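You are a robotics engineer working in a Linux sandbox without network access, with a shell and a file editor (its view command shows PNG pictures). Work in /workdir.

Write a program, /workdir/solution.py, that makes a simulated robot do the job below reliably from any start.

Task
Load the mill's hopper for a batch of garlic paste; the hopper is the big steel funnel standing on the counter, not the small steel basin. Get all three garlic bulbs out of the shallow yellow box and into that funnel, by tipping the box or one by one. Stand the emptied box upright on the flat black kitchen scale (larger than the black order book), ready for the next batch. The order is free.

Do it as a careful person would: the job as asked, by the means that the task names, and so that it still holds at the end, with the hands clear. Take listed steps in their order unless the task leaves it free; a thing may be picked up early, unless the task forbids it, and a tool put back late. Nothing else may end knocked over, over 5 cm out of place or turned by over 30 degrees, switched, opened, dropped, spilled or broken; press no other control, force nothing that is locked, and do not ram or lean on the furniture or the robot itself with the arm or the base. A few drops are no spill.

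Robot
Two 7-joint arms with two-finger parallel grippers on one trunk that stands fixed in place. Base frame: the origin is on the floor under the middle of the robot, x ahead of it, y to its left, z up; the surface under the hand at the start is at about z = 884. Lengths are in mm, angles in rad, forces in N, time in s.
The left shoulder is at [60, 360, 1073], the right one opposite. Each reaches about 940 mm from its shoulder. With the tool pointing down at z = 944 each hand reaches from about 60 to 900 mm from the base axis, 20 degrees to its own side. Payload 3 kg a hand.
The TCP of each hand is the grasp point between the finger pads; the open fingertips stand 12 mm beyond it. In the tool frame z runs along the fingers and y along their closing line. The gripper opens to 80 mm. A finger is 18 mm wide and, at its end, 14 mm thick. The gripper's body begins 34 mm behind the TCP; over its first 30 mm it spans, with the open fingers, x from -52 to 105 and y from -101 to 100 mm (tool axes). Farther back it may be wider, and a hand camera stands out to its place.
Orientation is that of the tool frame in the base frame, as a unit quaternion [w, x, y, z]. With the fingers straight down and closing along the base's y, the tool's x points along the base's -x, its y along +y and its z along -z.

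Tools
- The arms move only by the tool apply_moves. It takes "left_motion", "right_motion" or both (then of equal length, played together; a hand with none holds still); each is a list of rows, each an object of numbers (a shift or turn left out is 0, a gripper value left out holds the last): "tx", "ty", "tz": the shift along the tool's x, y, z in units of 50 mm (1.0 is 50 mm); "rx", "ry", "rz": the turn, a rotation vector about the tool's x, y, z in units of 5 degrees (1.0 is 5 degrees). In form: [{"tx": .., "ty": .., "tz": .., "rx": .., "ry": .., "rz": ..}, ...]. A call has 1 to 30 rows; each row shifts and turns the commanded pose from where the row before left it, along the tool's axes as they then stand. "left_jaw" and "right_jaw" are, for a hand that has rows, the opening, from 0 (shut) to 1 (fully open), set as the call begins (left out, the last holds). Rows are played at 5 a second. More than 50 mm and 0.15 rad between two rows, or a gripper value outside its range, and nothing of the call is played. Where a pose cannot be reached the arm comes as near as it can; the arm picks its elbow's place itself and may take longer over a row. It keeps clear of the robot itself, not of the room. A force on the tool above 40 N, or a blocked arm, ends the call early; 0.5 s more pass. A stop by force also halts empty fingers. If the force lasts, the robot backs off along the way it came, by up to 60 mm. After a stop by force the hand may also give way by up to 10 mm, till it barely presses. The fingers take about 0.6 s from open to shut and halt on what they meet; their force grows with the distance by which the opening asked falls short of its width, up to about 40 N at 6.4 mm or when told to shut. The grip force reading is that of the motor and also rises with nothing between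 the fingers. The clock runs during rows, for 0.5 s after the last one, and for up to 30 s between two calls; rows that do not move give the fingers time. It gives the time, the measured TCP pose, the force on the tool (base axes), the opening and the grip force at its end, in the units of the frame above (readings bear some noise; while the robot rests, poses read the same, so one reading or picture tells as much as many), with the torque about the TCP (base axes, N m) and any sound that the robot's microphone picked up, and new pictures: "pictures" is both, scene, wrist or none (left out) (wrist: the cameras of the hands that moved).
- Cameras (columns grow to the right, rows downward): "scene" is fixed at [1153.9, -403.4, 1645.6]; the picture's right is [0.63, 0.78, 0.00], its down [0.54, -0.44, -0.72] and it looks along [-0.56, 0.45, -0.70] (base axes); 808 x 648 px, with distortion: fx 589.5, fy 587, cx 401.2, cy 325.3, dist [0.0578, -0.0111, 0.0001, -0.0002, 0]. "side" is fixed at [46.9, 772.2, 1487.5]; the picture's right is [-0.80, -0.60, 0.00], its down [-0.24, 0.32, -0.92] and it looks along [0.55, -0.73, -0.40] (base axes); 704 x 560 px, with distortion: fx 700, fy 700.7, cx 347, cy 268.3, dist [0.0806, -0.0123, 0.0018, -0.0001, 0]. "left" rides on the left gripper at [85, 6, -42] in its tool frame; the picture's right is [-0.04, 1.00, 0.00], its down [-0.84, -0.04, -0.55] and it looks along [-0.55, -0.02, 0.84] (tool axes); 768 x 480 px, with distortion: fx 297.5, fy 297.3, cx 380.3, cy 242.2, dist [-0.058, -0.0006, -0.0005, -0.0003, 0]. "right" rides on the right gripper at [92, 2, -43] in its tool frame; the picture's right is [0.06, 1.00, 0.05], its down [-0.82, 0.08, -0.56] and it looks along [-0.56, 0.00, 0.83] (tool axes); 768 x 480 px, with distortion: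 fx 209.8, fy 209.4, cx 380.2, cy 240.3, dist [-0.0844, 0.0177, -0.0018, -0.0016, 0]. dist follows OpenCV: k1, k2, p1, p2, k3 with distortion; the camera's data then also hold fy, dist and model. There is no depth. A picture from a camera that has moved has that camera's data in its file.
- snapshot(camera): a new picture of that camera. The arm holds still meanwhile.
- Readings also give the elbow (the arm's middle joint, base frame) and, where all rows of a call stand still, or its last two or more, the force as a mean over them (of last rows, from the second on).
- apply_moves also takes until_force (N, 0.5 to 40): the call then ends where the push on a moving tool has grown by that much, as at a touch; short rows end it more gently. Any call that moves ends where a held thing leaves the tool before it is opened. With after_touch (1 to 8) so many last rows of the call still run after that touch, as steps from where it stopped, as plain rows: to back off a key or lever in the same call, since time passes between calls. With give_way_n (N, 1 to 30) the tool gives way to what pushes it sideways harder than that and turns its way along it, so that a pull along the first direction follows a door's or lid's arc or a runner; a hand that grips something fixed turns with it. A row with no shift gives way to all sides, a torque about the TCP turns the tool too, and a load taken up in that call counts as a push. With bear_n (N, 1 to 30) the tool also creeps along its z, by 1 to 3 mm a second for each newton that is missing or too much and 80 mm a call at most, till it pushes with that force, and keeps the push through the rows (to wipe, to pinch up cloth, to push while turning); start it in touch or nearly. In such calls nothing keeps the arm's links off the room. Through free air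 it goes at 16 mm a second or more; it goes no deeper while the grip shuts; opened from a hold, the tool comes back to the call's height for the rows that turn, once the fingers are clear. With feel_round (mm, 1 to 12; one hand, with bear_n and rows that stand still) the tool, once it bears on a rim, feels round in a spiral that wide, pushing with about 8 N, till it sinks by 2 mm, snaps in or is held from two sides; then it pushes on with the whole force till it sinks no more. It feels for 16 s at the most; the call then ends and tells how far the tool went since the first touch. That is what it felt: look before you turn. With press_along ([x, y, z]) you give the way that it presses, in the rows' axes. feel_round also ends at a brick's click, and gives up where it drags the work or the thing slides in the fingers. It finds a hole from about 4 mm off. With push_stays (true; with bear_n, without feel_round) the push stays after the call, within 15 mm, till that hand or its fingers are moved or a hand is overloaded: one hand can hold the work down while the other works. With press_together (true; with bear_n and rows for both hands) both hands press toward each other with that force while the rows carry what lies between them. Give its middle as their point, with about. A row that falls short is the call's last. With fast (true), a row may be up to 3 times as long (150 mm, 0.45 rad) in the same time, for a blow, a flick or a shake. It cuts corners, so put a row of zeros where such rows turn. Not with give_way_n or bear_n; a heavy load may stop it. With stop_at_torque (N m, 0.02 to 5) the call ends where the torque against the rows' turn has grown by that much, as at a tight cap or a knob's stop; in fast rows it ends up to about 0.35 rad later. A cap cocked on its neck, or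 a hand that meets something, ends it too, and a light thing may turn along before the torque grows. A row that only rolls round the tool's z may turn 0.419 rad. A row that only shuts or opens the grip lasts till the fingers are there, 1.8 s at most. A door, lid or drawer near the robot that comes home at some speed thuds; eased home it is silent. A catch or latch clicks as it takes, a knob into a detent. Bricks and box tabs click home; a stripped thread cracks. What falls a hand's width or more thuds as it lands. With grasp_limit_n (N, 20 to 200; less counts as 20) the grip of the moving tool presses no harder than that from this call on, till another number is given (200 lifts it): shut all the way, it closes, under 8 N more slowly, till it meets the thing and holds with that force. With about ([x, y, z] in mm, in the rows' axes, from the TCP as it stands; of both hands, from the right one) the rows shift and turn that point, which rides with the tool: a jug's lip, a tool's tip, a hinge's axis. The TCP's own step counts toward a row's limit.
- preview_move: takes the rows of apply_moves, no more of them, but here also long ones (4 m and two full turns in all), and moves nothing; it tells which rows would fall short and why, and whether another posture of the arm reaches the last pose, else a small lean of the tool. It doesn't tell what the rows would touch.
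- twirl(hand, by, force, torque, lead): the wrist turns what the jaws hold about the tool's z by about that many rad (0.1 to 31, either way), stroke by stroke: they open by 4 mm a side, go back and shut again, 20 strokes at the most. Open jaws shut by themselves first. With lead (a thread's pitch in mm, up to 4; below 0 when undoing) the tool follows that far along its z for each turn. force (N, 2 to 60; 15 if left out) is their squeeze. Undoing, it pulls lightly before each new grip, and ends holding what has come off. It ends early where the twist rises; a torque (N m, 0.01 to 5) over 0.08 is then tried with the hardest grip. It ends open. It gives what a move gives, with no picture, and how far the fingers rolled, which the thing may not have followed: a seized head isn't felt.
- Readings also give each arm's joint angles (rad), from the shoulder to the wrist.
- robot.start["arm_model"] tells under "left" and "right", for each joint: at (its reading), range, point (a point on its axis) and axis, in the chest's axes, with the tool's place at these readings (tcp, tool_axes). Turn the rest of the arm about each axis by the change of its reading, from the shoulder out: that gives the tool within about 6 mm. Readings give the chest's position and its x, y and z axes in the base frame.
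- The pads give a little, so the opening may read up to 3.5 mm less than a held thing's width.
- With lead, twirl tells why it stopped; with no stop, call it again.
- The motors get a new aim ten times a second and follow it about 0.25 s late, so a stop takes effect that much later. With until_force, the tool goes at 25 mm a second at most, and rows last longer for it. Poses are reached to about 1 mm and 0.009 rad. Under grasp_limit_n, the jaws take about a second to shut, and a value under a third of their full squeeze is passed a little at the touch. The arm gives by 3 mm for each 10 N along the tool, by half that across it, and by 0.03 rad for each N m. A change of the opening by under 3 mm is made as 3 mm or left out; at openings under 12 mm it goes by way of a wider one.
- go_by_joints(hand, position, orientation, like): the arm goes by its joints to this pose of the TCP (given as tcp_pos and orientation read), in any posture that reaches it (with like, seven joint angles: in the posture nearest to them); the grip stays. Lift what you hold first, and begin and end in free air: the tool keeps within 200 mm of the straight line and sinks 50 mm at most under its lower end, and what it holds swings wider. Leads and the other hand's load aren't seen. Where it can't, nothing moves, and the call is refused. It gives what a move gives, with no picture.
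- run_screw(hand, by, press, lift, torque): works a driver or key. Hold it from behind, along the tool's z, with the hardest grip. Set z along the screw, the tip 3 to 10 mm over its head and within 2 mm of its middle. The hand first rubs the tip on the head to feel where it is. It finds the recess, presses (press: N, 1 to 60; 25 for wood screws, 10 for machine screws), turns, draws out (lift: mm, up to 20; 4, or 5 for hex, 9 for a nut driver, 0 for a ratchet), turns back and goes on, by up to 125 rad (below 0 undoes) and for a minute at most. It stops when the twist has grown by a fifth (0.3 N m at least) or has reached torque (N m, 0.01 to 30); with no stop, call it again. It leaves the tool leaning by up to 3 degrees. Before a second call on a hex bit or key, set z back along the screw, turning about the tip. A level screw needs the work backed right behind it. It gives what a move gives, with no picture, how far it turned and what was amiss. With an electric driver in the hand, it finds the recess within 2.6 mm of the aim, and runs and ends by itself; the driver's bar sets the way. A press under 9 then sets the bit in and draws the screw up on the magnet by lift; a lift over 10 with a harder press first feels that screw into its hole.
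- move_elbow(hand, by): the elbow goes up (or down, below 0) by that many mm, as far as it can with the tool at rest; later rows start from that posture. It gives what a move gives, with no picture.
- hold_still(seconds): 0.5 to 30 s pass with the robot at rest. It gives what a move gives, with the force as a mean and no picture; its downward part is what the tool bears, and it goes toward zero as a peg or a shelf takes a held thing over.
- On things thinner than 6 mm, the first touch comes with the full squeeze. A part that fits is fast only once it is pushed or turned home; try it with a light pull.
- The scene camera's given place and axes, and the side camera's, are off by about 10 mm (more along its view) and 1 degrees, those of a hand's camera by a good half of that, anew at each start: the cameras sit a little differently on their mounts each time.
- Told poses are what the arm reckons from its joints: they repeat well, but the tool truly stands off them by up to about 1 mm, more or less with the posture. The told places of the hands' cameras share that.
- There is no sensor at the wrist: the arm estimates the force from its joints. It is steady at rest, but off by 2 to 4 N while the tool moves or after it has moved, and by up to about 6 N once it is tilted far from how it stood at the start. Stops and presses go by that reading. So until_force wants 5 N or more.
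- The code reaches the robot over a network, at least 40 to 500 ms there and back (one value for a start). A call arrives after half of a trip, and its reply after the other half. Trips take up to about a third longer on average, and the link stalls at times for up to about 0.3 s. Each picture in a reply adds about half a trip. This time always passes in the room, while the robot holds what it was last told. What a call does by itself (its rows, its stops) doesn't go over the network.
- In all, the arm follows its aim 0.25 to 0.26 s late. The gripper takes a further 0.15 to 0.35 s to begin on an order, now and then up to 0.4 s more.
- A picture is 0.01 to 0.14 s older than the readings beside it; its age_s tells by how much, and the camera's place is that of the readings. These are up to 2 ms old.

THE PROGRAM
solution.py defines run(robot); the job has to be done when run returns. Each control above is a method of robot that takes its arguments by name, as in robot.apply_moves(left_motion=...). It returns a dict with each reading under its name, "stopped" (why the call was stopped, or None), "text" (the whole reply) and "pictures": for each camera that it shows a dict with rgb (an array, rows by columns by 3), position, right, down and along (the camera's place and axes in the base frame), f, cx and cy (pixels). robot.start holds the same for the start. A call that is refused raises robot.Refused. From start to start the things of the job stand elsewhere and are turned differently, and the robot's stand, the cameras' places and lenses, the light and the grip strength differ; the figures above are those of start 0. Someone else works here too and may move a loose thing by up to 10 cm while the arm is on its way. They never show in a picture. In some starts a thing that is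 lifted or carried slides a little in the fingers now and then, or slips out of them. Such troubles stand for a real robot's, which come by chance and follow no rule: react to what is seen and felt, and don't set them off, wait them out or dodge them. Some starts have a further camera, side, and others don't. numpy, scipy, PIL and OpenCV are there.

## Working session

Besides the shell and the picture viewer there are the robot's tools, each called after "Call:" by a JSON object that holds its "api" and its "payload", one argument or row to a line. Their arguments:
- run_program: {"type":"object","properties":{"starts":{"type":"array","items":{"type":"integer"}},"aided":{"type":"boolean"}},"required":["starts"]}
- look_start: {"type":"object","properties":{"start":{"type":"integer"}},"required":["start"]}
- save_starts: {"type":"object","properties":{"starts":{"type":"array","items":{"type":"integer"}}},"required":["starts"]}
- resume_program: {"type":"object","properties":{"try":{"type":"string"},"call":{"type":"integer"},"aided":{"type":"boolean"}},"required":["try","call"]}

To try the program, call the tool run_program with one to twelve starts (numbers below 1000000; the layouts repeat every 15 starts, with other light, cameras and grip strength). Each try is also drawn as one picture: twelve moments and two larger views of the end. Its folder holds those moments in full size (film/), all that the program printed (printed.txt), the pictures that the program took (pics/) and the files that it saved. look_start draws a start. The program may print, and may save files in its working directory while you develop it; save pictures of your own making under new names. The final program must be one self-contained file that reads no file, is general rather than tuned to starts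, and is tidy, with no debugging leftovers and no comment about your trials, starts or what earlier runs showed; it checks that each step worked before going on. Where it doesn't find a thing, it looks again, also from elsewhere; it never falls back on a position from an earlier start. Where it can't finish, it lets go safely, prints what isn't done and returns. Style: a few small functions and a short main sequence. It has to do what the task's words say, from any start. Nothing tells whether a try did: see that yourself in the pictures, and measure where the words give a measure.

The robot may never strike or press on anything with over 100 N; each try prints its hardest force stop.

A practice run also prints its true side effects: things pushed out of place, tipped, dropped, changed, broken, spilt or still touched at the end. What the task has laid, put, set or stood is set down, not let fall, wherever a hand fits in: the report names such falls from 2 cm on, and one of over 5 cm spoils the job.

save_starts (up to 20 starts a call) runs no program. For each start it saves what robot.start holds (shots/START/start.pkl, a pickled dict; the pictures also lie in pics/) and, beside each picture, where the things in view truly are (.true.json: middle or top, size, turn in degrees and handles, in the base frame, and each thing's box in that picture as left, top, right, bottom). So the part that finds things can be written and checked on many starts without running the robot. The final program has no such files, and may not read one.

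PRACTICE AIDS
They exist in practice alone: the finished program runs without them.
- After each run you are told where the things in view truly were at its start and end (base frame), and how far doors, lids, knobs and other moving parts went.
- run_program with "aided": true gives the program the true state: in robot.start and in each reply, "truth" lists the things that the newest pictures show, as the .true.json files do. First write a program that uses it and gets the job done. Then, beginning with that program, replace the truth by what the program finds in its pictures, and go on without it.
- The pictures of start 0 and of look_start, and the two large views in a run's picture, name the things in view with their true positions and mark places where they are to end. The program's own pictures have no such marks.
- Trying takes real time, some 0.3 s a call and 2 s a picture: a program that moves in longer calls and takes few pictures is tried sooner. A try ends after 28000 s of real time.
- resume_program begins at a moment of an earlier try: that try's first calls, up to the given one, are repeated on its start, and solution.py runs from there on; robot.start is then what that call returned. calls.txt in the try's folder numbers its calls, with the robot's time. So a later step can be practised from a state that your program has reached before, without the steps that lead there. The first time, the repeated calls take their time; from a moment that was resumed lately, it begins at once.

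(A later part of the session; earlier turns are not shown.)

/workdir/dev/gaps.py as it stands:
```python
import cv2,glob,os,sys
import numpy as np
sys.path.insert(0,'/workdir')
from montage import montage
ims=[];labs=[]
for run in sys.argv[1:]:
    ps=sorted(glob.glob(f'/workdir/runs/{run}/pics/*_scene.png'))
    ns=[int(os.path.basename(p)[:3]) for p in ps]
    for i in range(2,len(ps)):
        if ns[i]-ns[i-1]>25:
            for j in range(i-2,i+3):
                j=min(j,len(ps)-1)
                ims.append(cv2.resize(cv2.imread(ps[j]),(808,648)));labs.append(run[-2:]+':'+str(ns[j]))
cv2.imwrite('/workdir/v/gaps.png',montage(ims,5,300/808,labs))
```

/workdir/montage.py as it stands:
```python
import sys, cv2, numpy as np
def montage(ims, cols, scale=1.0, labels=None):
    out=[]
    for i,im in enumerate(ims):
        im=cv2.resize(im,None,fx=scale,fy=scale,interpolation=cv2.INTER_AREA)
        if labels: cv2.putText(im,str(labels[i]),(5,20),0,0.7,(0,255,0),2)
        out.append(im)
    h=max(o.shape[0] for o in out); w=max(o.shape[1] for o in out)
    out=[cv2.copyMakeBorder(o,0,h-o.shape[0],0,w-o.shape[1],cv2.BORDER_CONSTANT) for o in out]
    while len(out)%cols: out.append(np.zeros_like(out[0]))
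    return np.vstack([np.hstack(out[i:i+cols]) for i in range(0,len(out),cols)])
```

Call:
{"api": "run_program", "payload": {
  "starts": [3001,14003,25008,36013,47000,58002,69009,80015,91017,102011,113009,124005]
}}

```text
start 3001: the program ran to its end; ended at 217 s after 127 calls; force stops 0; side effects: none; picture: runs/024_start3001/film.png
truly, at the start (base frame, mm): garlic bulb middle [774.0, -183.0, 914.0], turned -76.0 degrees; mill hopper middle [734.0, 168.0, 940.0], turned -101.0 degrees; garlic bulb middle [739.0, -47.0, 914.0], turned -76.0 degrees; garlic bulb middle [756.0, -115.0, 914.0], turned -76.0 degrees; yellow food box middle [756.0, -115.0, 899.0], turned 14.0 degrees; kitchen scale middle [502.0, -69.0, 893.0], turned -30.0 degrees; kitchen scale tare button middle [507.0, -171.0, 903.0], slid to -0.0 (shut 0.0, open 2.0); dish cloth middle [465.0, -401.0, 902.0], its own corners [[364.0, -351.0, 885.0], [434.0, -398.0, 885.0], [505.0, -393.0, 885.0], [481.0, -311.0, 885.0]], 27% lying open; ballpoint pen middle [533.0, 148.0, 889.0], turned -14.0 degrees; mug middle [680.0, -433.0, 940.0], turned -145.0 degrees; ballpoint pen middle [522.0, 351.0, 889.0], turned 0.0 degrees; ballpoint pen middle [534.0, 396.0, 889.0], turned 5.0 degrees; order book cover middle [567.0, 461.0, 893.0], turned to -0.0 degrees (shut 0.0, open 170.0); order book middle [567.0, 461.0, 888.0], turned -87.0 degrees
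truly, at the end (base frame, mm): garlic bulb middle [725.0, 171.0, 914.0], turned -18.0 degrees; mill hopper middle [734.0, 168.0, 940.0], turned -101.0 degrees; garlic bulb middle [759.0, 161.0, 938.0], turned -33.0 degrees; garlic bulb middle [709.0, 193.0, 953.0], turned 8.0 degrees; yellow food box middle [507.0, -58.0, 917.0], turned 61.0 degrees; kitchen scale middle [502.0, -69.0, 893.0], turned -30.0 degrees; tissue box middle [397.0, 471.0, 928.0], turned -88.0 degrees; dish cloth middle [371.0, -575.0, 901.0], its own corners [[386.0, -474.0, 894.0], [402.0, -592.0, 885.0], [327.0, -684.0, 885.0], [316.0, -472.0, 885.0]], 34% lying open; tissue box middle [412.0, 607.0, 928.0], turned -89.0 degrees; dish cloth middle [465.0, -401.0, 902.0], its own corners [[364.0, -351.0, 885.0], [434.0, -398.0, 885.0], [505.0, -393.0, 885.0], [481.0, -311.0, 885.0]], 27% lying open; ballpoint pen middle [534.0, 396.0, 889.0], turned 5.0 degrees; ballpoint pen middle [522.0, 351.0, 889.0], turned 0.0 degrees; payment notice middle [343.0, 750.0, 932.0], turned -90.0 degrees; order book cover middle [567.0, 461.0, 893.0], turned to -0.0 degrees (shut 0.0, open 170.0); order book middle [567.0, 461.0, 888.0], turned -87.0 degrees; kitchen scale tare button middle [507.0, -171.0, 903.0], slid to -0.0 (shut 0.0, open 2.0)
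truly, parts that move: kitchen scale tare button slides from 0 (shut) to 2 (open) mm: -0 at the start, -0 to -0 on the way, -0 at the end; order book cover turns from 0 (shut) to 170 (open) degrees: -0 at the start, -0 to -0 on the way, -0 at the end; top counter drawer slides from 0 (shut) to 460 (open) mm: 0 at the start, 0 to 0 on the way, 0 at the end
Done.

start 14003: the program ran to its end; ended at 229 s after 126 calls; force stops 0; side effects: none; picture: runs/024_start14003/film.png
truly, at the start (base frame, mm): garlic bulb middle [796.0, -172.0, 905.0], turned -99.0 degrees; mill hopper middle [767.0, 172.0, 931.0], turned -101.0 degrees; garlic bulb middle [818.0, -34.0, 905.0], turned -99.0 degrees; garlic bulb middle [807.0, -103.0, 905.0], turned -99.0 degrees; yellow food box middle [807.0, -103.0, 890.0], turned -9.0 degrees; kitchen scale middle [541.0, -169.0, 884.0], turned -77.0 degrees; kitchen scale tare button middle [470.0, -242.0, 894.0], slid to -0.0 (shut 0.0, open 2.0); dish cloth middle [494.0, -394.0, 893.0], its own corners [[393.0, -345.0, 876.0], [462.0, -392.0, 876.0], [534.0, -387.0, 876.0], [510.0, -305.0, 876.0]], 27% lying open; ballpoint pen middle [584.0, 104.0, 880.0], turned -36.0 degrees; ballpoint pen middle [557.0, 357.0, 880.0], turned -1.0 degrees; ballpoint pen middle [569.0, 401.0, 880.0], turned 4.0 degrees; mug middle [728.0, -434.0, 931.0], turned -52.0 degrees; tissue box middle [432.0, 477.0, 919.0], turned -89.0 degrees; order book cover middle [602.0, 466.0, 884.0], turned to -0.0 degrees (shut 0.0, open 170.0); order book middle [602.0, 466.0, 879.0], turned -88.0 degrees
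truly, at the end (base frame, mm): garlic bulb middle [762.0, 173.0, 905.0], turned -16.0 degrees; mill hopper middle [767.0, 172.0, 931.0], turned -101.0 degrees; garlic bulb middle [738.0, 192.0, 942.0], turned -56.0 degrees; garlic bulb middle [794.0, 167.0, 932.0], turned -78.0 degrees; yellow food box middle [553.0, -166.0, 908.0], turned 13.0 degrees; kitchen scale middle [541.0, -169.0, 884.0], turned -77.0 degrees; tissue box middle [432.0, 477.0, 919.0], turned -89.0 degrees; dish cloth middle [399.0, -568.0, 892.0], its own corners [[414.0, -467.0, 885.0], [429.0, -585.0, 876.0], [354.0, -677.0, 876.0], [344.0, -465.0, 876.0]], 34% lying open; tissue box middle [449.0, 614.0, 919.0], turned -90.0 degrees; dish cloth middle [494.0, -394.0, 894.0], its own corners [[392.0, -341.0, 884.0], [462.0, -392.0, 876.0], [534.0, -387.0, 877.0], [535.0, -297.0, 876.0]], 27% lying open; kitchen scale tare button middle [470.0, -242.0, 894.0], slid to -0.0 (shut 0.0, open 2.0); payment notice middle [381.0, 757.0, 923.0], turned -91.0 degrees; ballpoint pen middle [569.0, 401.0, 880.0], turned 4.0 degrees; ballpoint pen middle [557.0, 357.0, 880.0], turned -1.0 degrees; order book cover middle [602.0, 466.0, 884.0], turned to -0.0 degrees (shut 0.0, open 170.0); order book middle [602.0, 466.0, 879.0], turned -88.0 degrees
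truly, parts that move: kitchen scale tare button slides from 0 (shut) to 2 (open) mm: -0 at the start, -0 to -0 on the way, -0 at the end; order book cover turns from 0 (shut) to 170 (open) degrees: -0 at the start, -0 to -0 on the way, -0 at the end
Done.

start 25008: the program ran to its end; ended at 208 s after 122 calls; force stops 0; side effects: none; picture: runs/024_start25008/film.png
truly, at the start (base frame, mm): garlic bulb middle [528.0, 138.0, 906.0], turned 91.0 degrees; mill hopper middle [546.0, -182.0, 932.0], turned 92.0 degrees; garlic bulb middle [530.0, -2.0, 906.0], turned 91.0 degrees; garlic bulb middle [529.0, 68.0, 906.0], turned 91.0 degrees; yellow food box middle [529.0, 68.0, 892.0], turned -179.0 degrees; kitchen scale middle [813.0, 91.0, 885.0], turned -129.0 degrees; mug middle [616.0, 378.0, 932.0], turned 41.0 degrees; kitchen scale tare button middle [712.0, 102.0, 895.0], slid to -0.0 (shut 0.0, open 2.0); ballpoint pen middle [752.0, -150.0, 881.0], turned 86.0 degrees
truly, at the end (base frame, mm): mill hopper middle [546.0, -182.0, 932.0], turned 92.0 degrees; garlic bulb middle [526.0, -155.0, 942.0], turned 78.0 degrees; garlic bulb middle [556.0, -209.0, 932.0], turned 110.0 degrees; yellow food box middle [822.0, 84.0, 910.0], turned 141.0 degrees; kitchen scale middle [813.0, 91.0, 885.0], turned -129.0 degrees; mug middle [616.0, 378.0, 932.0], turned 41.0 degrees; steel basin middle [527.0, -702.0, 907.0], turned 84.0 degrees
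truly, parts that move: kitchen scale tare button slides from 0 (shut) to 2 (open) mm: -0 at the start, -0 to -0 on the way, -0 at the end; top counter drawer slides from 0 (shut) to 460 (open) mm: 0 at the start, 0 to 0 on the way, 0 at the end; order book cover turns from 0 (shut) to 170 (open) degrees: -0 at the start, -0 to -0 on the way, -0 at the end
Done.

start 36013: the program ran to its end; ended at 269 s after 121 calls; force stops 0; side effects: none; picture: runs/024_start36013/film.png
truly, at the start (base frame, mm): garlic bulb middle [812.0, -199.0, 917.0], turned -73.0 degrees; mill hopper middle [734.0, 129.0, 943.0], turned -108.0 degrees; garlic bulb middle [772.0, -65.0, 917.0], turned -73.0 degrees; garlic bulb middle [792.0, -132.0, 917.0], turned -73.0 degrees; yellow food box middle [792.0, -132.0, 903.0], turned 17.0 degrees; kitchen scale middle [408.0, -138.0, 896.0], turned -6.0 degrees; ballpoint pen middle [571.0, 69.0, 892.0], turned -20.0 degrees; kitchen scale tare button middle [454.0, -230.0, 907.0], slid to -0.0 (shut 0.0, open 2.0); dish cloth middle [501.0, -437.0, 906.0], its own corners [[397.0, -394.0, 888.0], [469.0, -437.0, 888.0], [540.0, -428.0, 888.0], [511.0, -347.0, 888.0]], 27% lying open; ballpoint pen middle [516.0, 316.0, 892.0], turned 3.0 degrees; ballpoint pen middle [525.0, 361.0, 892.0], turned 8.0 degrees; mug middle [718.0, -509.0, 944.0], turned -78.0 degrees; order book cover middle [554.0, 428.0, 896.0], turned to -0.0 degrees (shut 0.0, open 170.0); order book middle [554.0, 428.0, 891.0], turned -84.0 degrees; tissue box middle [384.0, 429.0, 931.0], turned -85.0 degrees
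truly, at the end (base frame, mm): garlic bulb middle [729.0, 122.0, 917.0], turned -127.0 degrees; mill hopper middle [735.0, 129.0, 943.0], turned -108.0 degrees; garlic bulb middle [755.0, 150.0, 943.0], turned -114.0 degrees; garlic bulb middle [709.0, 107.0, 954.0], turned -66.0 degrees; yellow food box middle [410.0, -125.0, 921.0], turned 84.0 degrees; kitchen scale middle [408.0, -138.0, 896.0], turned -6.0 degrees; tissue box middle [384.0, 429.0, 931.0], turned -85.0 degrees; tissue box middle [392.0, 566.0, 931.0], turned -86.0 degrees; dish cloth middle [417.0, -616.0, 905.0], its own corners [[425.0, -515.0, 898.0], [448.0, -632.0, 888.0], [379.0, -728.0, 888.0], [355.0, -517.0, 888.0]], 34% lying open; dish cloth middle [501.0, -437.0, 906.0], its own corners [[397.0, -394.0, 888.0], [469.0, -437.0, 888.0], [540.0, -428.0, 888.0], [511.0, -347.0, 888.0]], 27% lying open; payment notice middle [315.0, 705.0, 936.0], turned -87.0 degrees; ballpoint pen middle [525.0, 361.0, 892.0], turned 8.0 degrees; order book cover middle [554.0, 428.0, 896.0], turned to -0.0 degrees (shut 0.0, open 170.0); order book middle [554.0, 428.0, 891.0], turned -84.0 degrees; kitchen scale tare button middle [454.0, -230.0, 907.0], slid to -0.0 (shut 0.0, open 2.0); ballpoint pen middle [516.0, 316.0, 892.0], turned 3.0 degrees
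truly, parts that move: kitchen scale tare button slides from 0 (shut) to 2 (open) mm: -0 at the start, -0 to -0 on the way, -0 at the end; order book cover turns from 0 (shut) to 170 (open) degrees: -0 at the start, -0 to -0 on the way, -0 at the end
Done.

start 47000: the program ran to its end; ended at 282 s after 164 calls; force stops 0; side effects: none; picture: runs/024_start47000/film.png
truly, at the start (base frame, mm): garlic bulb middle [807.0, -267.0, 907.0], turned -88.0 degrees; mill hopper middle [773.0, 82.0, 933.0], turned -88.0 degrees; garlic bulb middle [801.0, -127.0, 907.0], turned -88.0 degrees; garlic bulb middle [804.0, -197.0, 907.0], turned -88.0 degrees; yellow food box middle [804.0, -197.0, 893.0], turned 2.0 degrees; kitchen scale middle [480.0, -214.0, 886.0], turned 64.0 degrees; ballpoint pen middle [601.0, 27.0, 882.0], turned -16.0 degrees; ballpoint pen middle [586.0, 284.0, 882.0], turned -5.0 degrees; kitchen scale tare button middle [581.0, -203.0, 896.0], slid to -0.0 (shut 0.0, open 2.0); ballpoint pen middle [601.0, 328.0, 882.0], turned 0.0 degrees; dish cloth middle [474.0, -461.0, 896.0], its own corners [[376.0, -405.0, 878.0], [443.0, -457.0, 878.0], [514.0, -457.0, 878.0], [496.0, -373.0, 878.0]], 27% lying open
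truly, at the end (base frame, mm): mill hopper middle [773.0, 82.0, 933.0], turned -88.0 degrees; garlic bulb middle [801.0, 88.0, 933.0], turned -115.0 degrees; garlic bulb middle [744.0, 65.0, 943.0], turned -81.0 degrees; yellow food box middle [469.0, -209.0, 911.0], turned -26.0 degrees; kitchen scale middle [480.0, -214.0, 886.0], turned 64.0 degrees; tissue box middle [469.0, 413.0, 921.0], turned -93.0 degrees; dish cloth middle [368.0, -628.0, 895.0], its own corners [[389.0, -529.0, 888.0], [396.0, -648.0, 878.0], [316.0, -734.0, 878.0], [320.0, -521.0, 878.0]], 34% lying open; dish cloth middle [474.0, -461.0, 896.0], its own corners [[376.0, -405.0, 878.0], [443.0, -457.0, 878.0], [514.0, -457.0, 878.0], [496.0, -373.0, 878.0]], 27% lying open; tissue box middle [495.0, 548.0, 921.0], turned -94.0 degrees; payment notice middle [437.0, 695.0, 926.0], turned -95.0 degrees; ballpoint pen middle [601.0, 328.0, 882.0], turned 0.0 degrees; ballpoint pen middle [586.0, 284.0, 882.0], turned -5.0 degrees; order book cover middle [638.0, 390.0, 886.0], turned to -0.0 degrees (shut 0.0, open 170.0); order book middle [638.0, 390.0, 881.0], turned -92.0 degrees
truly, parts that move: kitchen scale tare button slides from 0 (shut) to 2 (open) mm: -0 at the start, -0 to -0 on the way, -0 at the end; order book cover turns from 0 (shut) to 170 (open) degrees: -0 at the start, -0 to -0 on the way, -0 at the end; top counter drawer slides from 0 (shut) to 460 (open) mm: 0 at the start, 0 to 0 on the way, 0 at the end
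Trouble: stopped in row 4 (right hand): the held thing left the tool; the commanded pose is now the measured one
Done.

start 58002: the program ran to its end; ended at 260 s after 126 calls; force stops 0; side effects: none; picture: runs/024_start58002/film.png
truly, at the start (base frame, mm): garlic bulb middle [739.0, -68.0, 906.0], turned -97.0 degrees; mill hopper middle [669.0, 290.0, 932.0], turned -90.0 degrees; garlic bulb middle [756.0, 71.0, 906.0], turned -97.0 degrees; garlic bulb middle [747.0, 1.0, 906.0], turned -97.0 degrees; yellow food box middle [747.0, 1.0, 892.0], turned -7.0 degrees; kitchen scale middle [473.0, -50.0, 885.0], turned 50.0 degrees; ballpoint pen middle [497.0, 235.0, 881.0], turned 25.0 degrees
truly, at the end (base frame, mm): garlic bulb middle [661.0, 291.0, 906.0], turned -153.0 degrees; mill hopper middle [669.0, 290.0, 932.0], turned -90.0 degrees; garlic bulb middle [640.0, 292.0, 952.0], turned -162.0 degrees; garlic bulb middle [699.0, 279.0, 930.0], turned -123.0 degrees; yellow food box middle [463.0, -44.0, 910.0], turned -40.0 degrees; kitchen scale middle [473.0, -50.0, 885.0], turned 50.0 degrees; tissue box middle [296.0, 539.0, 920.0], turned -81.0 degrees; dish cloth middle [412.0, -500.0, 893.0], its own corners [[412.0, -398.0, 887.0], [444.0, -513.0, 877.0], [383.0, -615.0, 877.0], [343.0, -406.0, 877.0]], 34% lying open; ballpoint pen middle [436.0, 438.0, 881.0], turned 7.0 degrees; ballpoint pen middle [442.0, 483.0, 881.0], turned 12.0 degrees; tissue box middle [293.0, 677.0, 920.0], turned -82.0 degrees; order book cover middle [465.0, 552.0, 885.0], turned to -0.0 degrees (shut 0.0, open 170.0); order book middle [465.0, 552.0, 880.0], turned -80.0 degrees; dish cloth middle [481.0, -315.0, 894.0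], its own corners [[374.0, -280.0, 877.0], [449.0, -317.0, 877.0], [520.0, -302.0, 877.0], [484.0, -224.0, 877.0]], 27% lying open; ballpoint pen middle [497.0, 235.0, 881.0], turned 25.0 degrees; payment notice middle [205.0, 809.0, 925.0], turned -83.0 degrees
truly, parts that move: kitchen scale tare button slides from 0 (shut) to 2 (open) mm: -0 at the start, -0 to -0 on the way, -0 at the end; order book cover turns from 0 (shut) to 170 (open) degrees: -0 at the start, -0 to -0 on the way, -0 at the end; top counter drawer slides from 0 (shut) to 460 (open) mm: 0 at the start, 0 to 0 on the way, 0 at the end
Done.

start 69009: the program ran to its end; ended at 230 s after 127 calls; force stops 0; side effects: none; picture: runs/024_start69009/film.png
truly, at the start (base frame, mm): garlic bulb middle [840.0, -212.0, 916.0], turned -79.0 degrees; mill hopper middle [785.0, 125.0, 942.0], turned -90.0 degrees; garlic bulb middle [813.0, -75.0, 916.0], turned -79.0 degrees; garlic bulb middle [827.0, -143.0, 916.0], turned -79.0 degrees; yellow food box middle [827.0, -143.0, 902.0], turned 11.0 degrees; kitchen scale middle [498.0, -216.0, 896.0], turned -85.0 degrees; kitchen scale tare button middle [417.0, -279.0, 906.0], slid to -0.0 (shut 0.0, open 2.0); ballpoint pen middle [618.0, 55.0, 892.0], turned -45.0 degrees; ballpoint pen middle [594.0, 323.0, 892.0], turned -3.0 degrees; dish cloth middle [505.0, -426.0, 905.0], its own corners [[406.0, -372.0, 887.0], [473.0, -422.0, 887.0], [545.0, -420.0, 887.0], [524.0, -337.0, 887.0]], 27% lying open; ballpoint pen middle [608.0, 367.0, 892.0], turned 2.0 degrees
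truly, at the end (base frame, mm): garlic bulb middle [754.0, 137.0, 960.0], turned -18.0 degrees; mill hopper middle [785.0, 125.0, 942.0], turned -90.0 degrees; garlic bulb middle [779.0, 128.0, 916.0], turned -41.0 degrees; garlic bulb middle [808.0, 112.0, 942.0], turned -58.0 degrees; yellow food box middle [510.0, -215.0, 920.0], turned 5.0 degrees; kitchen scale middle [498.0, -216.0, 896.0], turned -85.0 degrees; tissue box middle [474.0, 448.0, 931.0], turned -91.0 degrees; dish cloth middle [403.0, -595.0, 904.0], its own corners [[422.0, -496.0, 897.0], [433.0, -614.0, 887.0], [355.0, -703.0, 887.0], [352.0, -490.0, 887.0]], 34% lying open; tissue box middle [496.0, 584.0, 931.0], turned -92.0 degrees; dish cloth middle [505.0, -426.0, 905.0], its own corners [[406.0, -372.0, 888.0], [473.0, -422.0, 887.0], [545.0, -420.0, 888.0], [526.0, -336.0, 887.0]], 27% lying open; kitchen scale tare button middle [417.0, -279.0, 906.0], slid to -0.0 (shut 0.0, open 2.0); ballpoint pen middle [608.0, 367.0, 892.0], turned 2.0 degrees; ballpoint pen middle [594.0, 323.0, 892.0], turned -3.0 degrees; order book cover middle [643.0, 431.0, 895.0], turned to -0.0 degrees (shut 0.0, open 170.0); order book middle [643.0, 431.0, 891.0], turned -90.0 degrees
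truly, parts that move: kitchen scale tare button slides from 0 (shut) to 2 (open) mm: -0 at the start, -0 to -0 on the way, -0 at the end; order book cover turns from 0 (shut) to 170 (open) degrees: -0 at the start, -0 to -0 on the way, -0 at the end; top counter drawer slides from 0 (shut) to 460 (open) mm: 0 at the start, 0 to 0 on the way, 0 at the end
Done.

start 80015: the program ran to its end; ended at 196 s after 121 calls; force stops 0; side effects: none; picture: runs/024_start80015/film.png
truly, at the start (base frame, mm): garlic bulb middle [807.0, -267.0, 907.0], turned -88.0 degrees; mill hopper middle [773.0, 82.0, 933.0], turned -88.0 degrees; garlic bulb middle [801.0, -127.0, 907.0], turned -88.0 degrees; garlic bulb middle [804.0, -197.0, 907.0], turned -88.0 degrees; yellow food box middle [804.0, -197.0, 893.0], turned 2.0 degrees; kitchen scale middle [480.0, -214.0, 886.0], turned 64.0 degrees; ballpoint pen middle [601.0, 27.0, 882.0], turned -16.0 degrees; ballpoint pen middle [586.0, 284.0, 882.0], turned -5.0 degrees; kitchen scale tare button middle [581.0, -203.0, 896.0], slid to -0.0 (shut 0.0, open 2.0); ballpoint pen middle [601.0, 328.0, 882.0], turned 0.0 degrees; dish cloth middle [474.0, -461.0, 896.0], its own corners [[376.0, -405.0, 878.0], [443.0, -457.0, 878.0], [514.0, -457.0, 878.0], [496.0, -373.0, 878.0]], 27% lying open; tissue box middle [469.0, 413.0, 921.0], turned -93.0 degrees; mug middle [715.0, -486.0, 933.0], turned -122.0 degrees; order book cover middle [638.0, 390.0, 886.0], turned to -0.0 degrees (shut 0.0, open 170.0); order book middle [638.0, 390.0, 881.0], turned -92.0 degrees
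truly, at the end (base frame, mm): garlic bulb middle [765.0, 83.0, 907.0], turned -134.0 degrees; mill hopper middle [773.0, 82.0, 933.0], turned -88.0 degrees; garlic bulb middle [742.0, 67.0, 941.0], turned -100.0 degrees; garlic bulb middle [801.0, 87.0, 933.0], turned -91.0 degrees; yellow food box middle [468.0, -210.0, 911.0], turned -26.0 degrees; kitchen scale middle [480.0, -214.0, 886.0], turned 64.0 degrees; tissue box middle [469.0, 413.0, 921.0], turned -93.0 degrees; dish cloth middle [368.0, -628.0, 895.0], its own corners [[389.0, -529.0, 888.0], [396.0, -648.0, 878.0], [316.0, -734.0, 878.0], [320.0, -521.0, 878.0]], 34% lying open; dish cloth middle [474.0, -461.0, 896.0], its own corners [[376.0, -405.0, 878.0], [443.0, -457.0, 878.0], [514.0, -457.0, 878.0], [496.0, -373.0, 878.0]], 27% lying open; tissue box middle [495.0, 548.0, 921.0], turned -94.0 degrees; payment notice middle [437.0, 695.0, 926.0], turned -95.0 degrees; ballpoint pen middle [601.0, 328.0, 882.0], turned 0.0 degrees; ballpoint pen middle [586.0, 284.0, 882.0], turned -5.0 degrees; order book cover middle [638.0, 390.0, 886.0], turned to -0.0 degrees (shut 0.0, open 170.0); order book middle [638.0, 390.0, 881.0], turned -92.0 degrees; kitchen scale tare button middle [581.0, -203.0, 896.0], slid to -0.0 (shut 0.0, open 2.0)
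truly, parts that move: kitchen scale tare button slides from 0 (shut) to 2 (open) mm: -0 at the start, -0 to -0 on the way, -0 at the end; order book cover turns from 0 (shut) to 170 (open) degrees: -0 at the start, -0 to -0 on the way, -0 at the end
Done.

start 91017: the program ran to its end; ended at 234 s after 126 calls; force stops 0; side effects: none; picture: runs/024_start91017/film.png
truly, at the start (base frame, mm): garlic bulb middle [739.0, -68.0, 906.0], turned -97.0 degrees; mill hopper middle [670.0, 290.0, 932.0], turned -91.0 degrees; garlic bulb middle [756.0, 70.0, 906.0], turned -97.0 degrees; garlic bulb middle [747.0, 1.0, 906.0], turned -97.0 degrees; yellow food box middle [747.0, 1.0, 892.0], turned -7.0 degrees; kitchen scale middle [473.0, -50.0, 885.0], turned 50.0 degrees; mug middle [737.0, -289.0, 932.0], turned -51.0 degrees; kitchen scale tare button middle [574.0, -63.0, 895.0], slid to -0.0 (shut 0.0, open 2.0); dish cloth middle [481.0, -315.0, 894.0], its own corners [[374.0, -280.0, 877.0], [449.0, -317.0, 877.0], [519.0, -303.0, 877.0], [484.0, -224.0, 877.0]], 27% lying open; ballpoint pen middle [497.0, 234.0, 881.0], turned 25.0 degrees
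truly, at the end (base frame, mm): garlic bulb middle [639.0, 293.0, 951.0], turned -162.0 degrees; mill hopper middle [670.0, 290.0, 932.0], turned -91.0 degrees; garlic bulb middle [660.0, 292.0, 906.0], turned 174.0 degrees; garlic bulb middle [699.0, 285.0, 930.0], turned -121.0 degrees; yellow food box middle [466.0, -44.0, 910.0], turned -39.0 degrees; kitchen scale middle [473.0, -50.0, 885.0], turned 50.0 degrees; tissue box middle [296.0, 539.0, 920.0], turned -81.0 degrees; dish cloth middle [411.0, -500.0, 893.0], its own corners [[412.0, -399.0, 887.0], [444.0, -513.0, 877.0], [382.0, -615.0, 877.0], [342.0, -406.0, 877.0]], 34% lying open; ballpoint pen middle [436.0, 437.0, 881.0], turned 7.0 degrees; ballpoint pen middle [442.0, 483.0, 881.0], turned 12.0 degrees; order book cover middle [465.0, 552.0, 885.0], turned to -0.0 degrees (shut 0.0, open 170.0); order book middle [465.0, 552.0, 880.0], turned -80.0 degrees; dish cloth middle [481.0, -315.0, 894.0], its own corners [[374.0, -280.0, 877.0], [449.0, -317.0, 877.0], [519.0, -303.0, 877.0], [484.0, -224.0, 877.0]], 27% lying open; ballpoint pen middle [497.0, 234.0, 881.0], turned 25.0 degrees; payment notice middle [205.0, 809.0, 925.0], turned -83.0 degrees
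truly, parts that move: kitchen scale tare button slides from 0 (shut) to 2 (open) mm: -0 at the start, -0 to -0 on the way, -0 at the end; order book cover turns from 0 (shut) to 170 (open) degrees: -0 at the start, -0 to -0 on the way, -0 at the end
Done.

start 102011: the program ran to its end; ended at 283 s after 163 calls; force stops 0; side effects: none; picture: runs/024_start102011/film.png
truly, at the start (base frame, mm): garlic bulb middle [478.0, 148.0, 917.0], turned 84.0 degrees; mill hopper middle [515.0, -150.0, 943.0], turned 91.0 degrees; garlic bulb middle [465.0, 8.0, 917.0], turned 84.0 degrees; garlic bulb middle [472.0, 78.0, 917.0], turned 84.0 degrees; yellow food box middle [472.0, 78.0, 903.0], turned 174.0 degrees; kitchen scale middle [770.0, 134.0, 896.0], turned -11.0 degrees; ballpoint pen middle [684.0, -100.0, 892.0], turned 124.0 degrees; mug middle [427.0, 477.0, 944.0], turned 112.0 degrees; ballpoint pen middle [761.0, -347.0, 892.0], turned -174.0 degrees; ballpoint pen middle [754.0, -393.0, 892.0], turned -169.0 degrees
truly, at the end (base frame, mm): garlic bulb middle [516.0, -142.0, 917.0], turned 106.0 degrees; mill hopper middle [517.0, -151.0, 943.0], turned 88.0 degrees; garlic bulb middle [526.0, -178.0, 943.0], turned 124.0 degrees; garlic bulb middle [500.0, -123.0, 953.0], turned 73.0 degrees; yellow food box middle [774.0, 149.0, 921.0], turned -101.0 degrees; kitchen scale middle [770.0, 134.0, 896.0], turned -11.0 degrees; mug middle [427.0, 477.0, 944.0], turned 112.0 degrees; steel basin middle [599.0, -676.0, 918.0], turned 94.0 degrees
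truly, parts that move: kitchen scale tare button slides from 0 (shut) to 2 (open) mm: -0 at the start, -0 to -0 on the way, -0 at the end; order book cover turns from 0 (shut) to 170 (open) degrees: -0 at the start, -0 to -0 on the way, -0 at the end; top counter drawer slides from 0 (shut) to 460 (open) mm: 0 at the start, 0 to 0 on the way, 0 at the end
Trouble: the box is not seen in its place
Done.

start 113009: the program ran to its end; ended at 222 s after 121 calls; force stops 0; side effects: none; picture: runs/024_start113009/film.png
truly, at the start (base frame, mm): garlic bulb middle [758.0, -246.0, 918.0], turned -103.0 degrees; mill hopper middle [749.0, 101.0, 944.0], turned -88.0 degrees; garlic bulb middle [791.0, -110.0, 918.0], turned -103.0 degrees; garlic bulb middle [775.0, -178.0, 918.0], turned -103.0 degrees; yellow food box middle [775.0, -178.0, 904.0], turned -13.0 degrees; kitchen scale middle [401.0, -178.0, 897.0], turned 33.0 degrees; kitchen scale tare button middle [495.0, -219.0, 907.0], slid to -0.0 (shut 0.0, open 2.0); ballpoint pen middle [575.0, 138.0, 893.0], turned -78.0 degrees; ballpoint pen middle [526.0, 295.0, 893.0], turned 0.0 degrees; dish cloth middle [470.0, -457.0, 906.0], its own corners [[369.0, -408.0, 889.0], [439.0, -455.0, 889.0], [510.0, -450.0, 889.0], [486.0, -367.0, 889.0]], 27% lying open
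truly, at the end (base frame, mm): garlic bulb middle [741.0, 105.0, 918.0], turned -117.0 degrees; mill hopper middle [749.0, 101.0, 944.0], turned -88.0 degrees; garlic bulb middle [775.0, 94.0, 943.0], turned -123.0 degrees; garlic bulb middle [717.0, 86.0, 952.0], turned -78.0 degrees; yellow food box middle [396.0, -167.0, 922.0], turned -56.0 degrees; kitchen scale middle [401.0, -178.0, 897.0], turned 33.0 degrees; tissue box middle [401.0, 414.0, 932.0], turned -88.0 degrees; tissue box middle [416.0, 551.0, 932.0], turned -89.0 degrees; dish cloth middle [470.0, -457.0, 906.0], its own corners [[369.0, -408.0, 889.0], [439.0, -455.0, 889.0], [510.0, -450.0, 889.0], [486.0, -367.0, 889.0]], 27% lying open; dish cloth middle [377.0, -631.0, 905.0], its own corners [[391.0, -531.0, 899.0], [407.0, -648.0, 889.0], [332.0, -741.0, 889.0], [321.0, -528.0, 889.0]], 34% lying open; payment notice middle [347.0, 694.0, 937.0], turned -90.0 degrees; ballpoint pen middle [538.0, 339.0, 893.0], turned 5.0 degrees; order book cover middle [570.0, 405.0, 897.0], turned to -0.0 degrees (shut 0.0, open 170.0); order book middle [570.0, 405.0, 892.0], turned -87.0 degrees; ballpoint pen middle [526.0, 295.0, 893.0], turned 0.0 degrees; kitchen scale tare button middle [495.0, -219.0, 907.0], slid to -0.0 (shut 0.0, open 2.0)
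truly, parts that move: kitchen scale tare button slides from 0 (shut) to 2 (open) mm: -0 at the start, -0 to -0 on the way, -0 at the end; order book cover turns from 0 (shut) to 170 (open) degrees: -0 at the start, -0 to -0 on the way, -0 at the end
Done.

start 124005: the program ran to its end; ended at 360 s after 172 calls; force stops 0; side effects: none; picture: runs/024_start124005/film.png
truly, at the start (base frame, mm): garlic bulb middle [811.0, -181.0, 914.0], turned -93.0 degrees; mill hopper middle [775.0, 333.0, 940.0], turned -166.0 degrees; garlic bulb middle [819.0, -41.0, 914.0], turned -93.0 degrees; garlic bulb middle [815.0, -111.0, 914.0], turned -93.0 degrees; yellow food box middle [815.0, -111.0, 900.0], turned -3.0 degrees; kitchen scale middle [499.0, -88.0, 893.0], turned 101.0 degrees; kitchen scale tare button middle [574.0, -18.0, 903.0], slid to -0.0 (shut 0.0, open 2.0); ballpoint pen middle [542.0, 336.0, 889.0], turned 4.0 degrees; ballpoint pen middle [662.0, 155.0, 889.0], turned 30.0 degrees
truly, at the end (base frame, mm): garlic bulb middle [767.0, 332.0, 914.0], turned 8.0 degrees; mill hopper middle [775.0, 333.0, 940.0], turned -166.0 degrees; garlic bulb middle [741.0, 321.0, 957.0], turned -20.0 degrees; garlic bulb middle [800.0, 340.0, 939.0], turned -67.0 degrees; yellow food box middle [488.0, -91.0, 918.0], turned 11.0 degrees; kitchen scale middle [499.0, -88.0, 893.0], turned 101.0 degrees; tissue box middle [408.0, 445.0, 928.0], turned -84.0 degrees; tissue box middle [412.0, 582.0, 928.0], turned -85.0 degrees; dish cloth middle [468.0, -599.0, 902.0], its own corners [[474.0, -498.0, 895.0], [499.0, -614.0, 885.0], [433.0, -712.0, 885.0], [404.0, -501.0, 885.0]], 34% lying open; payment notice middle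 [331.0, 719.0, 933.0], turned -86.0 degrees; dish cloth middle [547.0, -418.0, 903.0], its own corners [[442.0, -377.0, 885.0], [516.0, -418.0, 885.0], [586.0, -408.0, 885.0], [555.0, -328.0, 885.0]], 27% lying open; ballpoint pen middle [551.0, 381.0, 889.0], turned 9.0 degrees; order book cover middle [578.0, 449.0, 893.0], turned to -0.0 degrees (shut 0.0, open 170.0); ballpoint pen middle [542.0, 336.0, 889.0], turned 4.0 degrees; order book middle [578.0, 449.0, 888.0], turned -83.0 degrees
truly, parts that move: kitchen scale tare button slides from 0 (shut) to 2 (open) mm: -0 at the start, -0 to -0 on the way, -0 at the end; order book cover turns from 0 (shut) to 170 (open) degrees: -0 at the start, -0 to -0 on the way, -0 at the end
Trouble: stopped in row 5 (right hand): the held thing left the tool; the commanded pose is now the measured one
Done.
```

```bash
cd /workdir; python dev/gaps.py 024_start47000 024_start102011 024_start124005; python - <<'E'
import cv2,glob,os,json,numpy as np
from montage import montage
runs={'024_start25008':(546,-182,932),'024_start47000':(773,82,933),'019_start41':(515,-150,943),'019_start44':(749,101,944),'020_start2117':(679,366,938),'020_start318458':(767,172,931),'020_start858586':(734,168,940)}
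ims=[];labs=[]
for run,h in runs.items():
    row=[]
    for p in sorted(glob.glob(f'runs/{run}/pics/*_left.png')+glob.glob(f'runs/{run}/pics/*_right.png')):
        n=int(os.path.basename(p)[:3])
        if n<36 or not os.path.exists(f'runs/{run}/pics/{n+1:03d}_scene.png'): continue
        c=json.load(open(p[:-4]+'.json')); d=np.array(h)-c['position']
        if np.hypot(*d[:2])>150: continue
        x,y,z=np.array([c['right'],c['down'],c['along']])@d
        f=c.get('f',c.get('fx')); r=int(f*80/z)
        im=cv2.getRectSubPix(cv2.imread(p),(2*r,2*r),(c['cx']+f*x/z,c['cy']+f*y/z))
        row.append((cv2.resize(im,(150,150)),str(n)))
    row=(row+[(np.zeros((150,150,3),np.uint8),'')]*6)[:6]
    ims+=[r[0] for r in row];labs+=[r[1] for r in row]
cv2.imwrite('v/hop.png',montage(ims,6,1.0,labs))
E
cmp dev/main.py solution.py && cmp solution.py runs/024_start124005/solution.py && echo same; grep -nE "open\(|imwrite|truth|pickle|sleep" solution.py
```

```text
same
```

View /workdir/v/gaps.png

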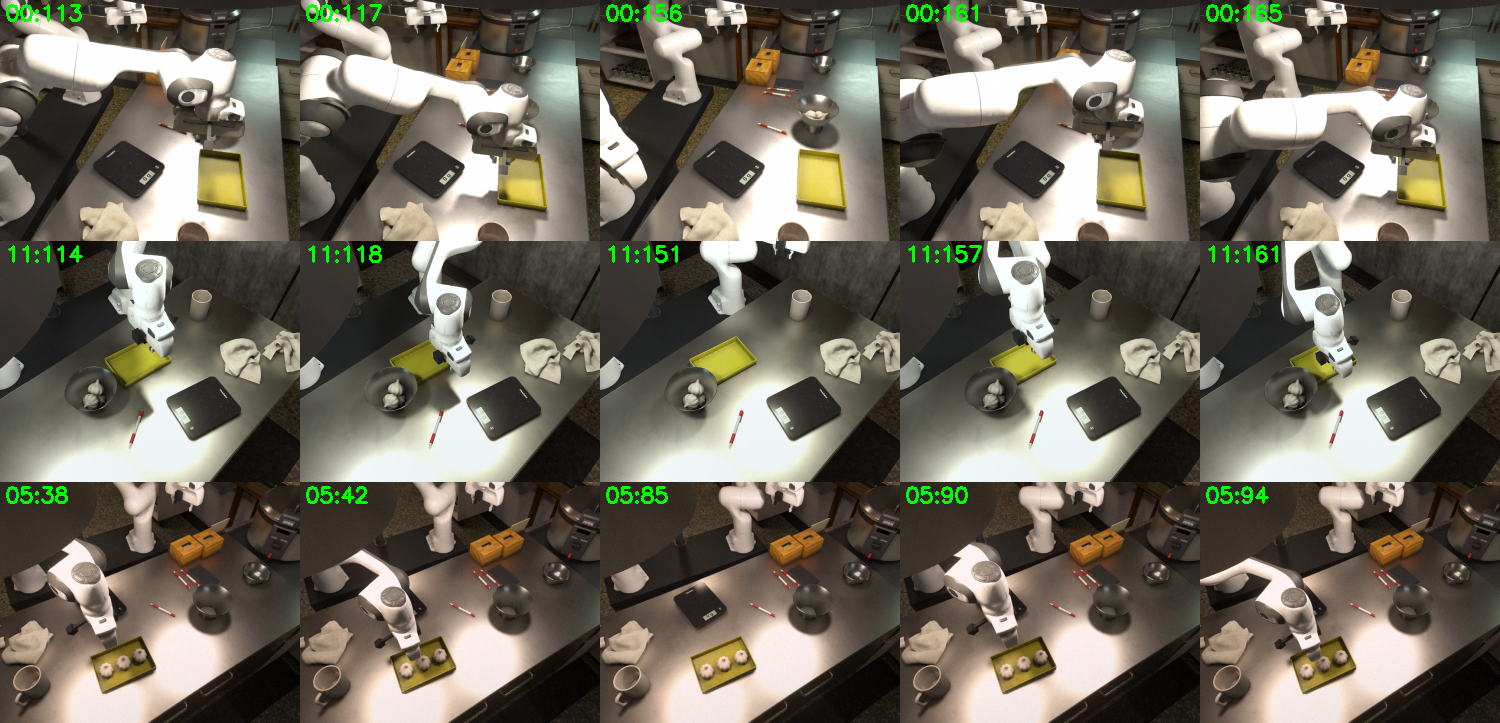

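View /workdir/v/hop.png

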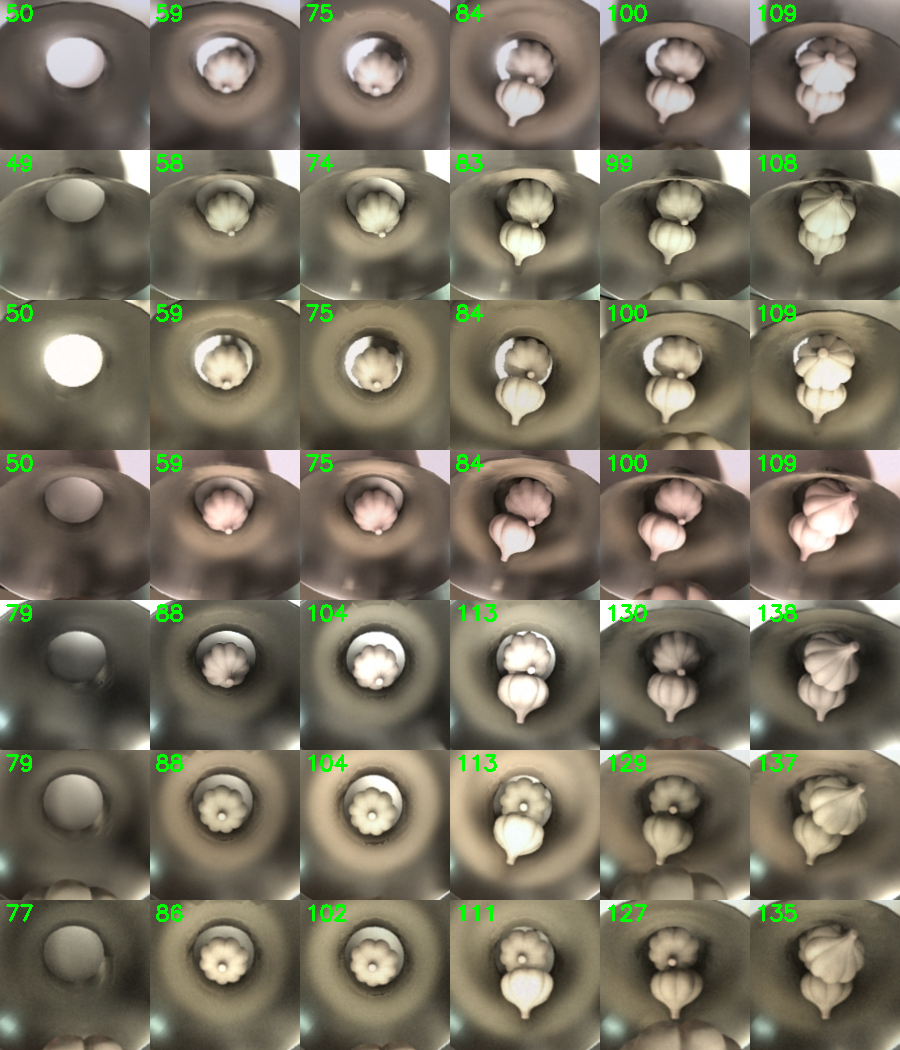

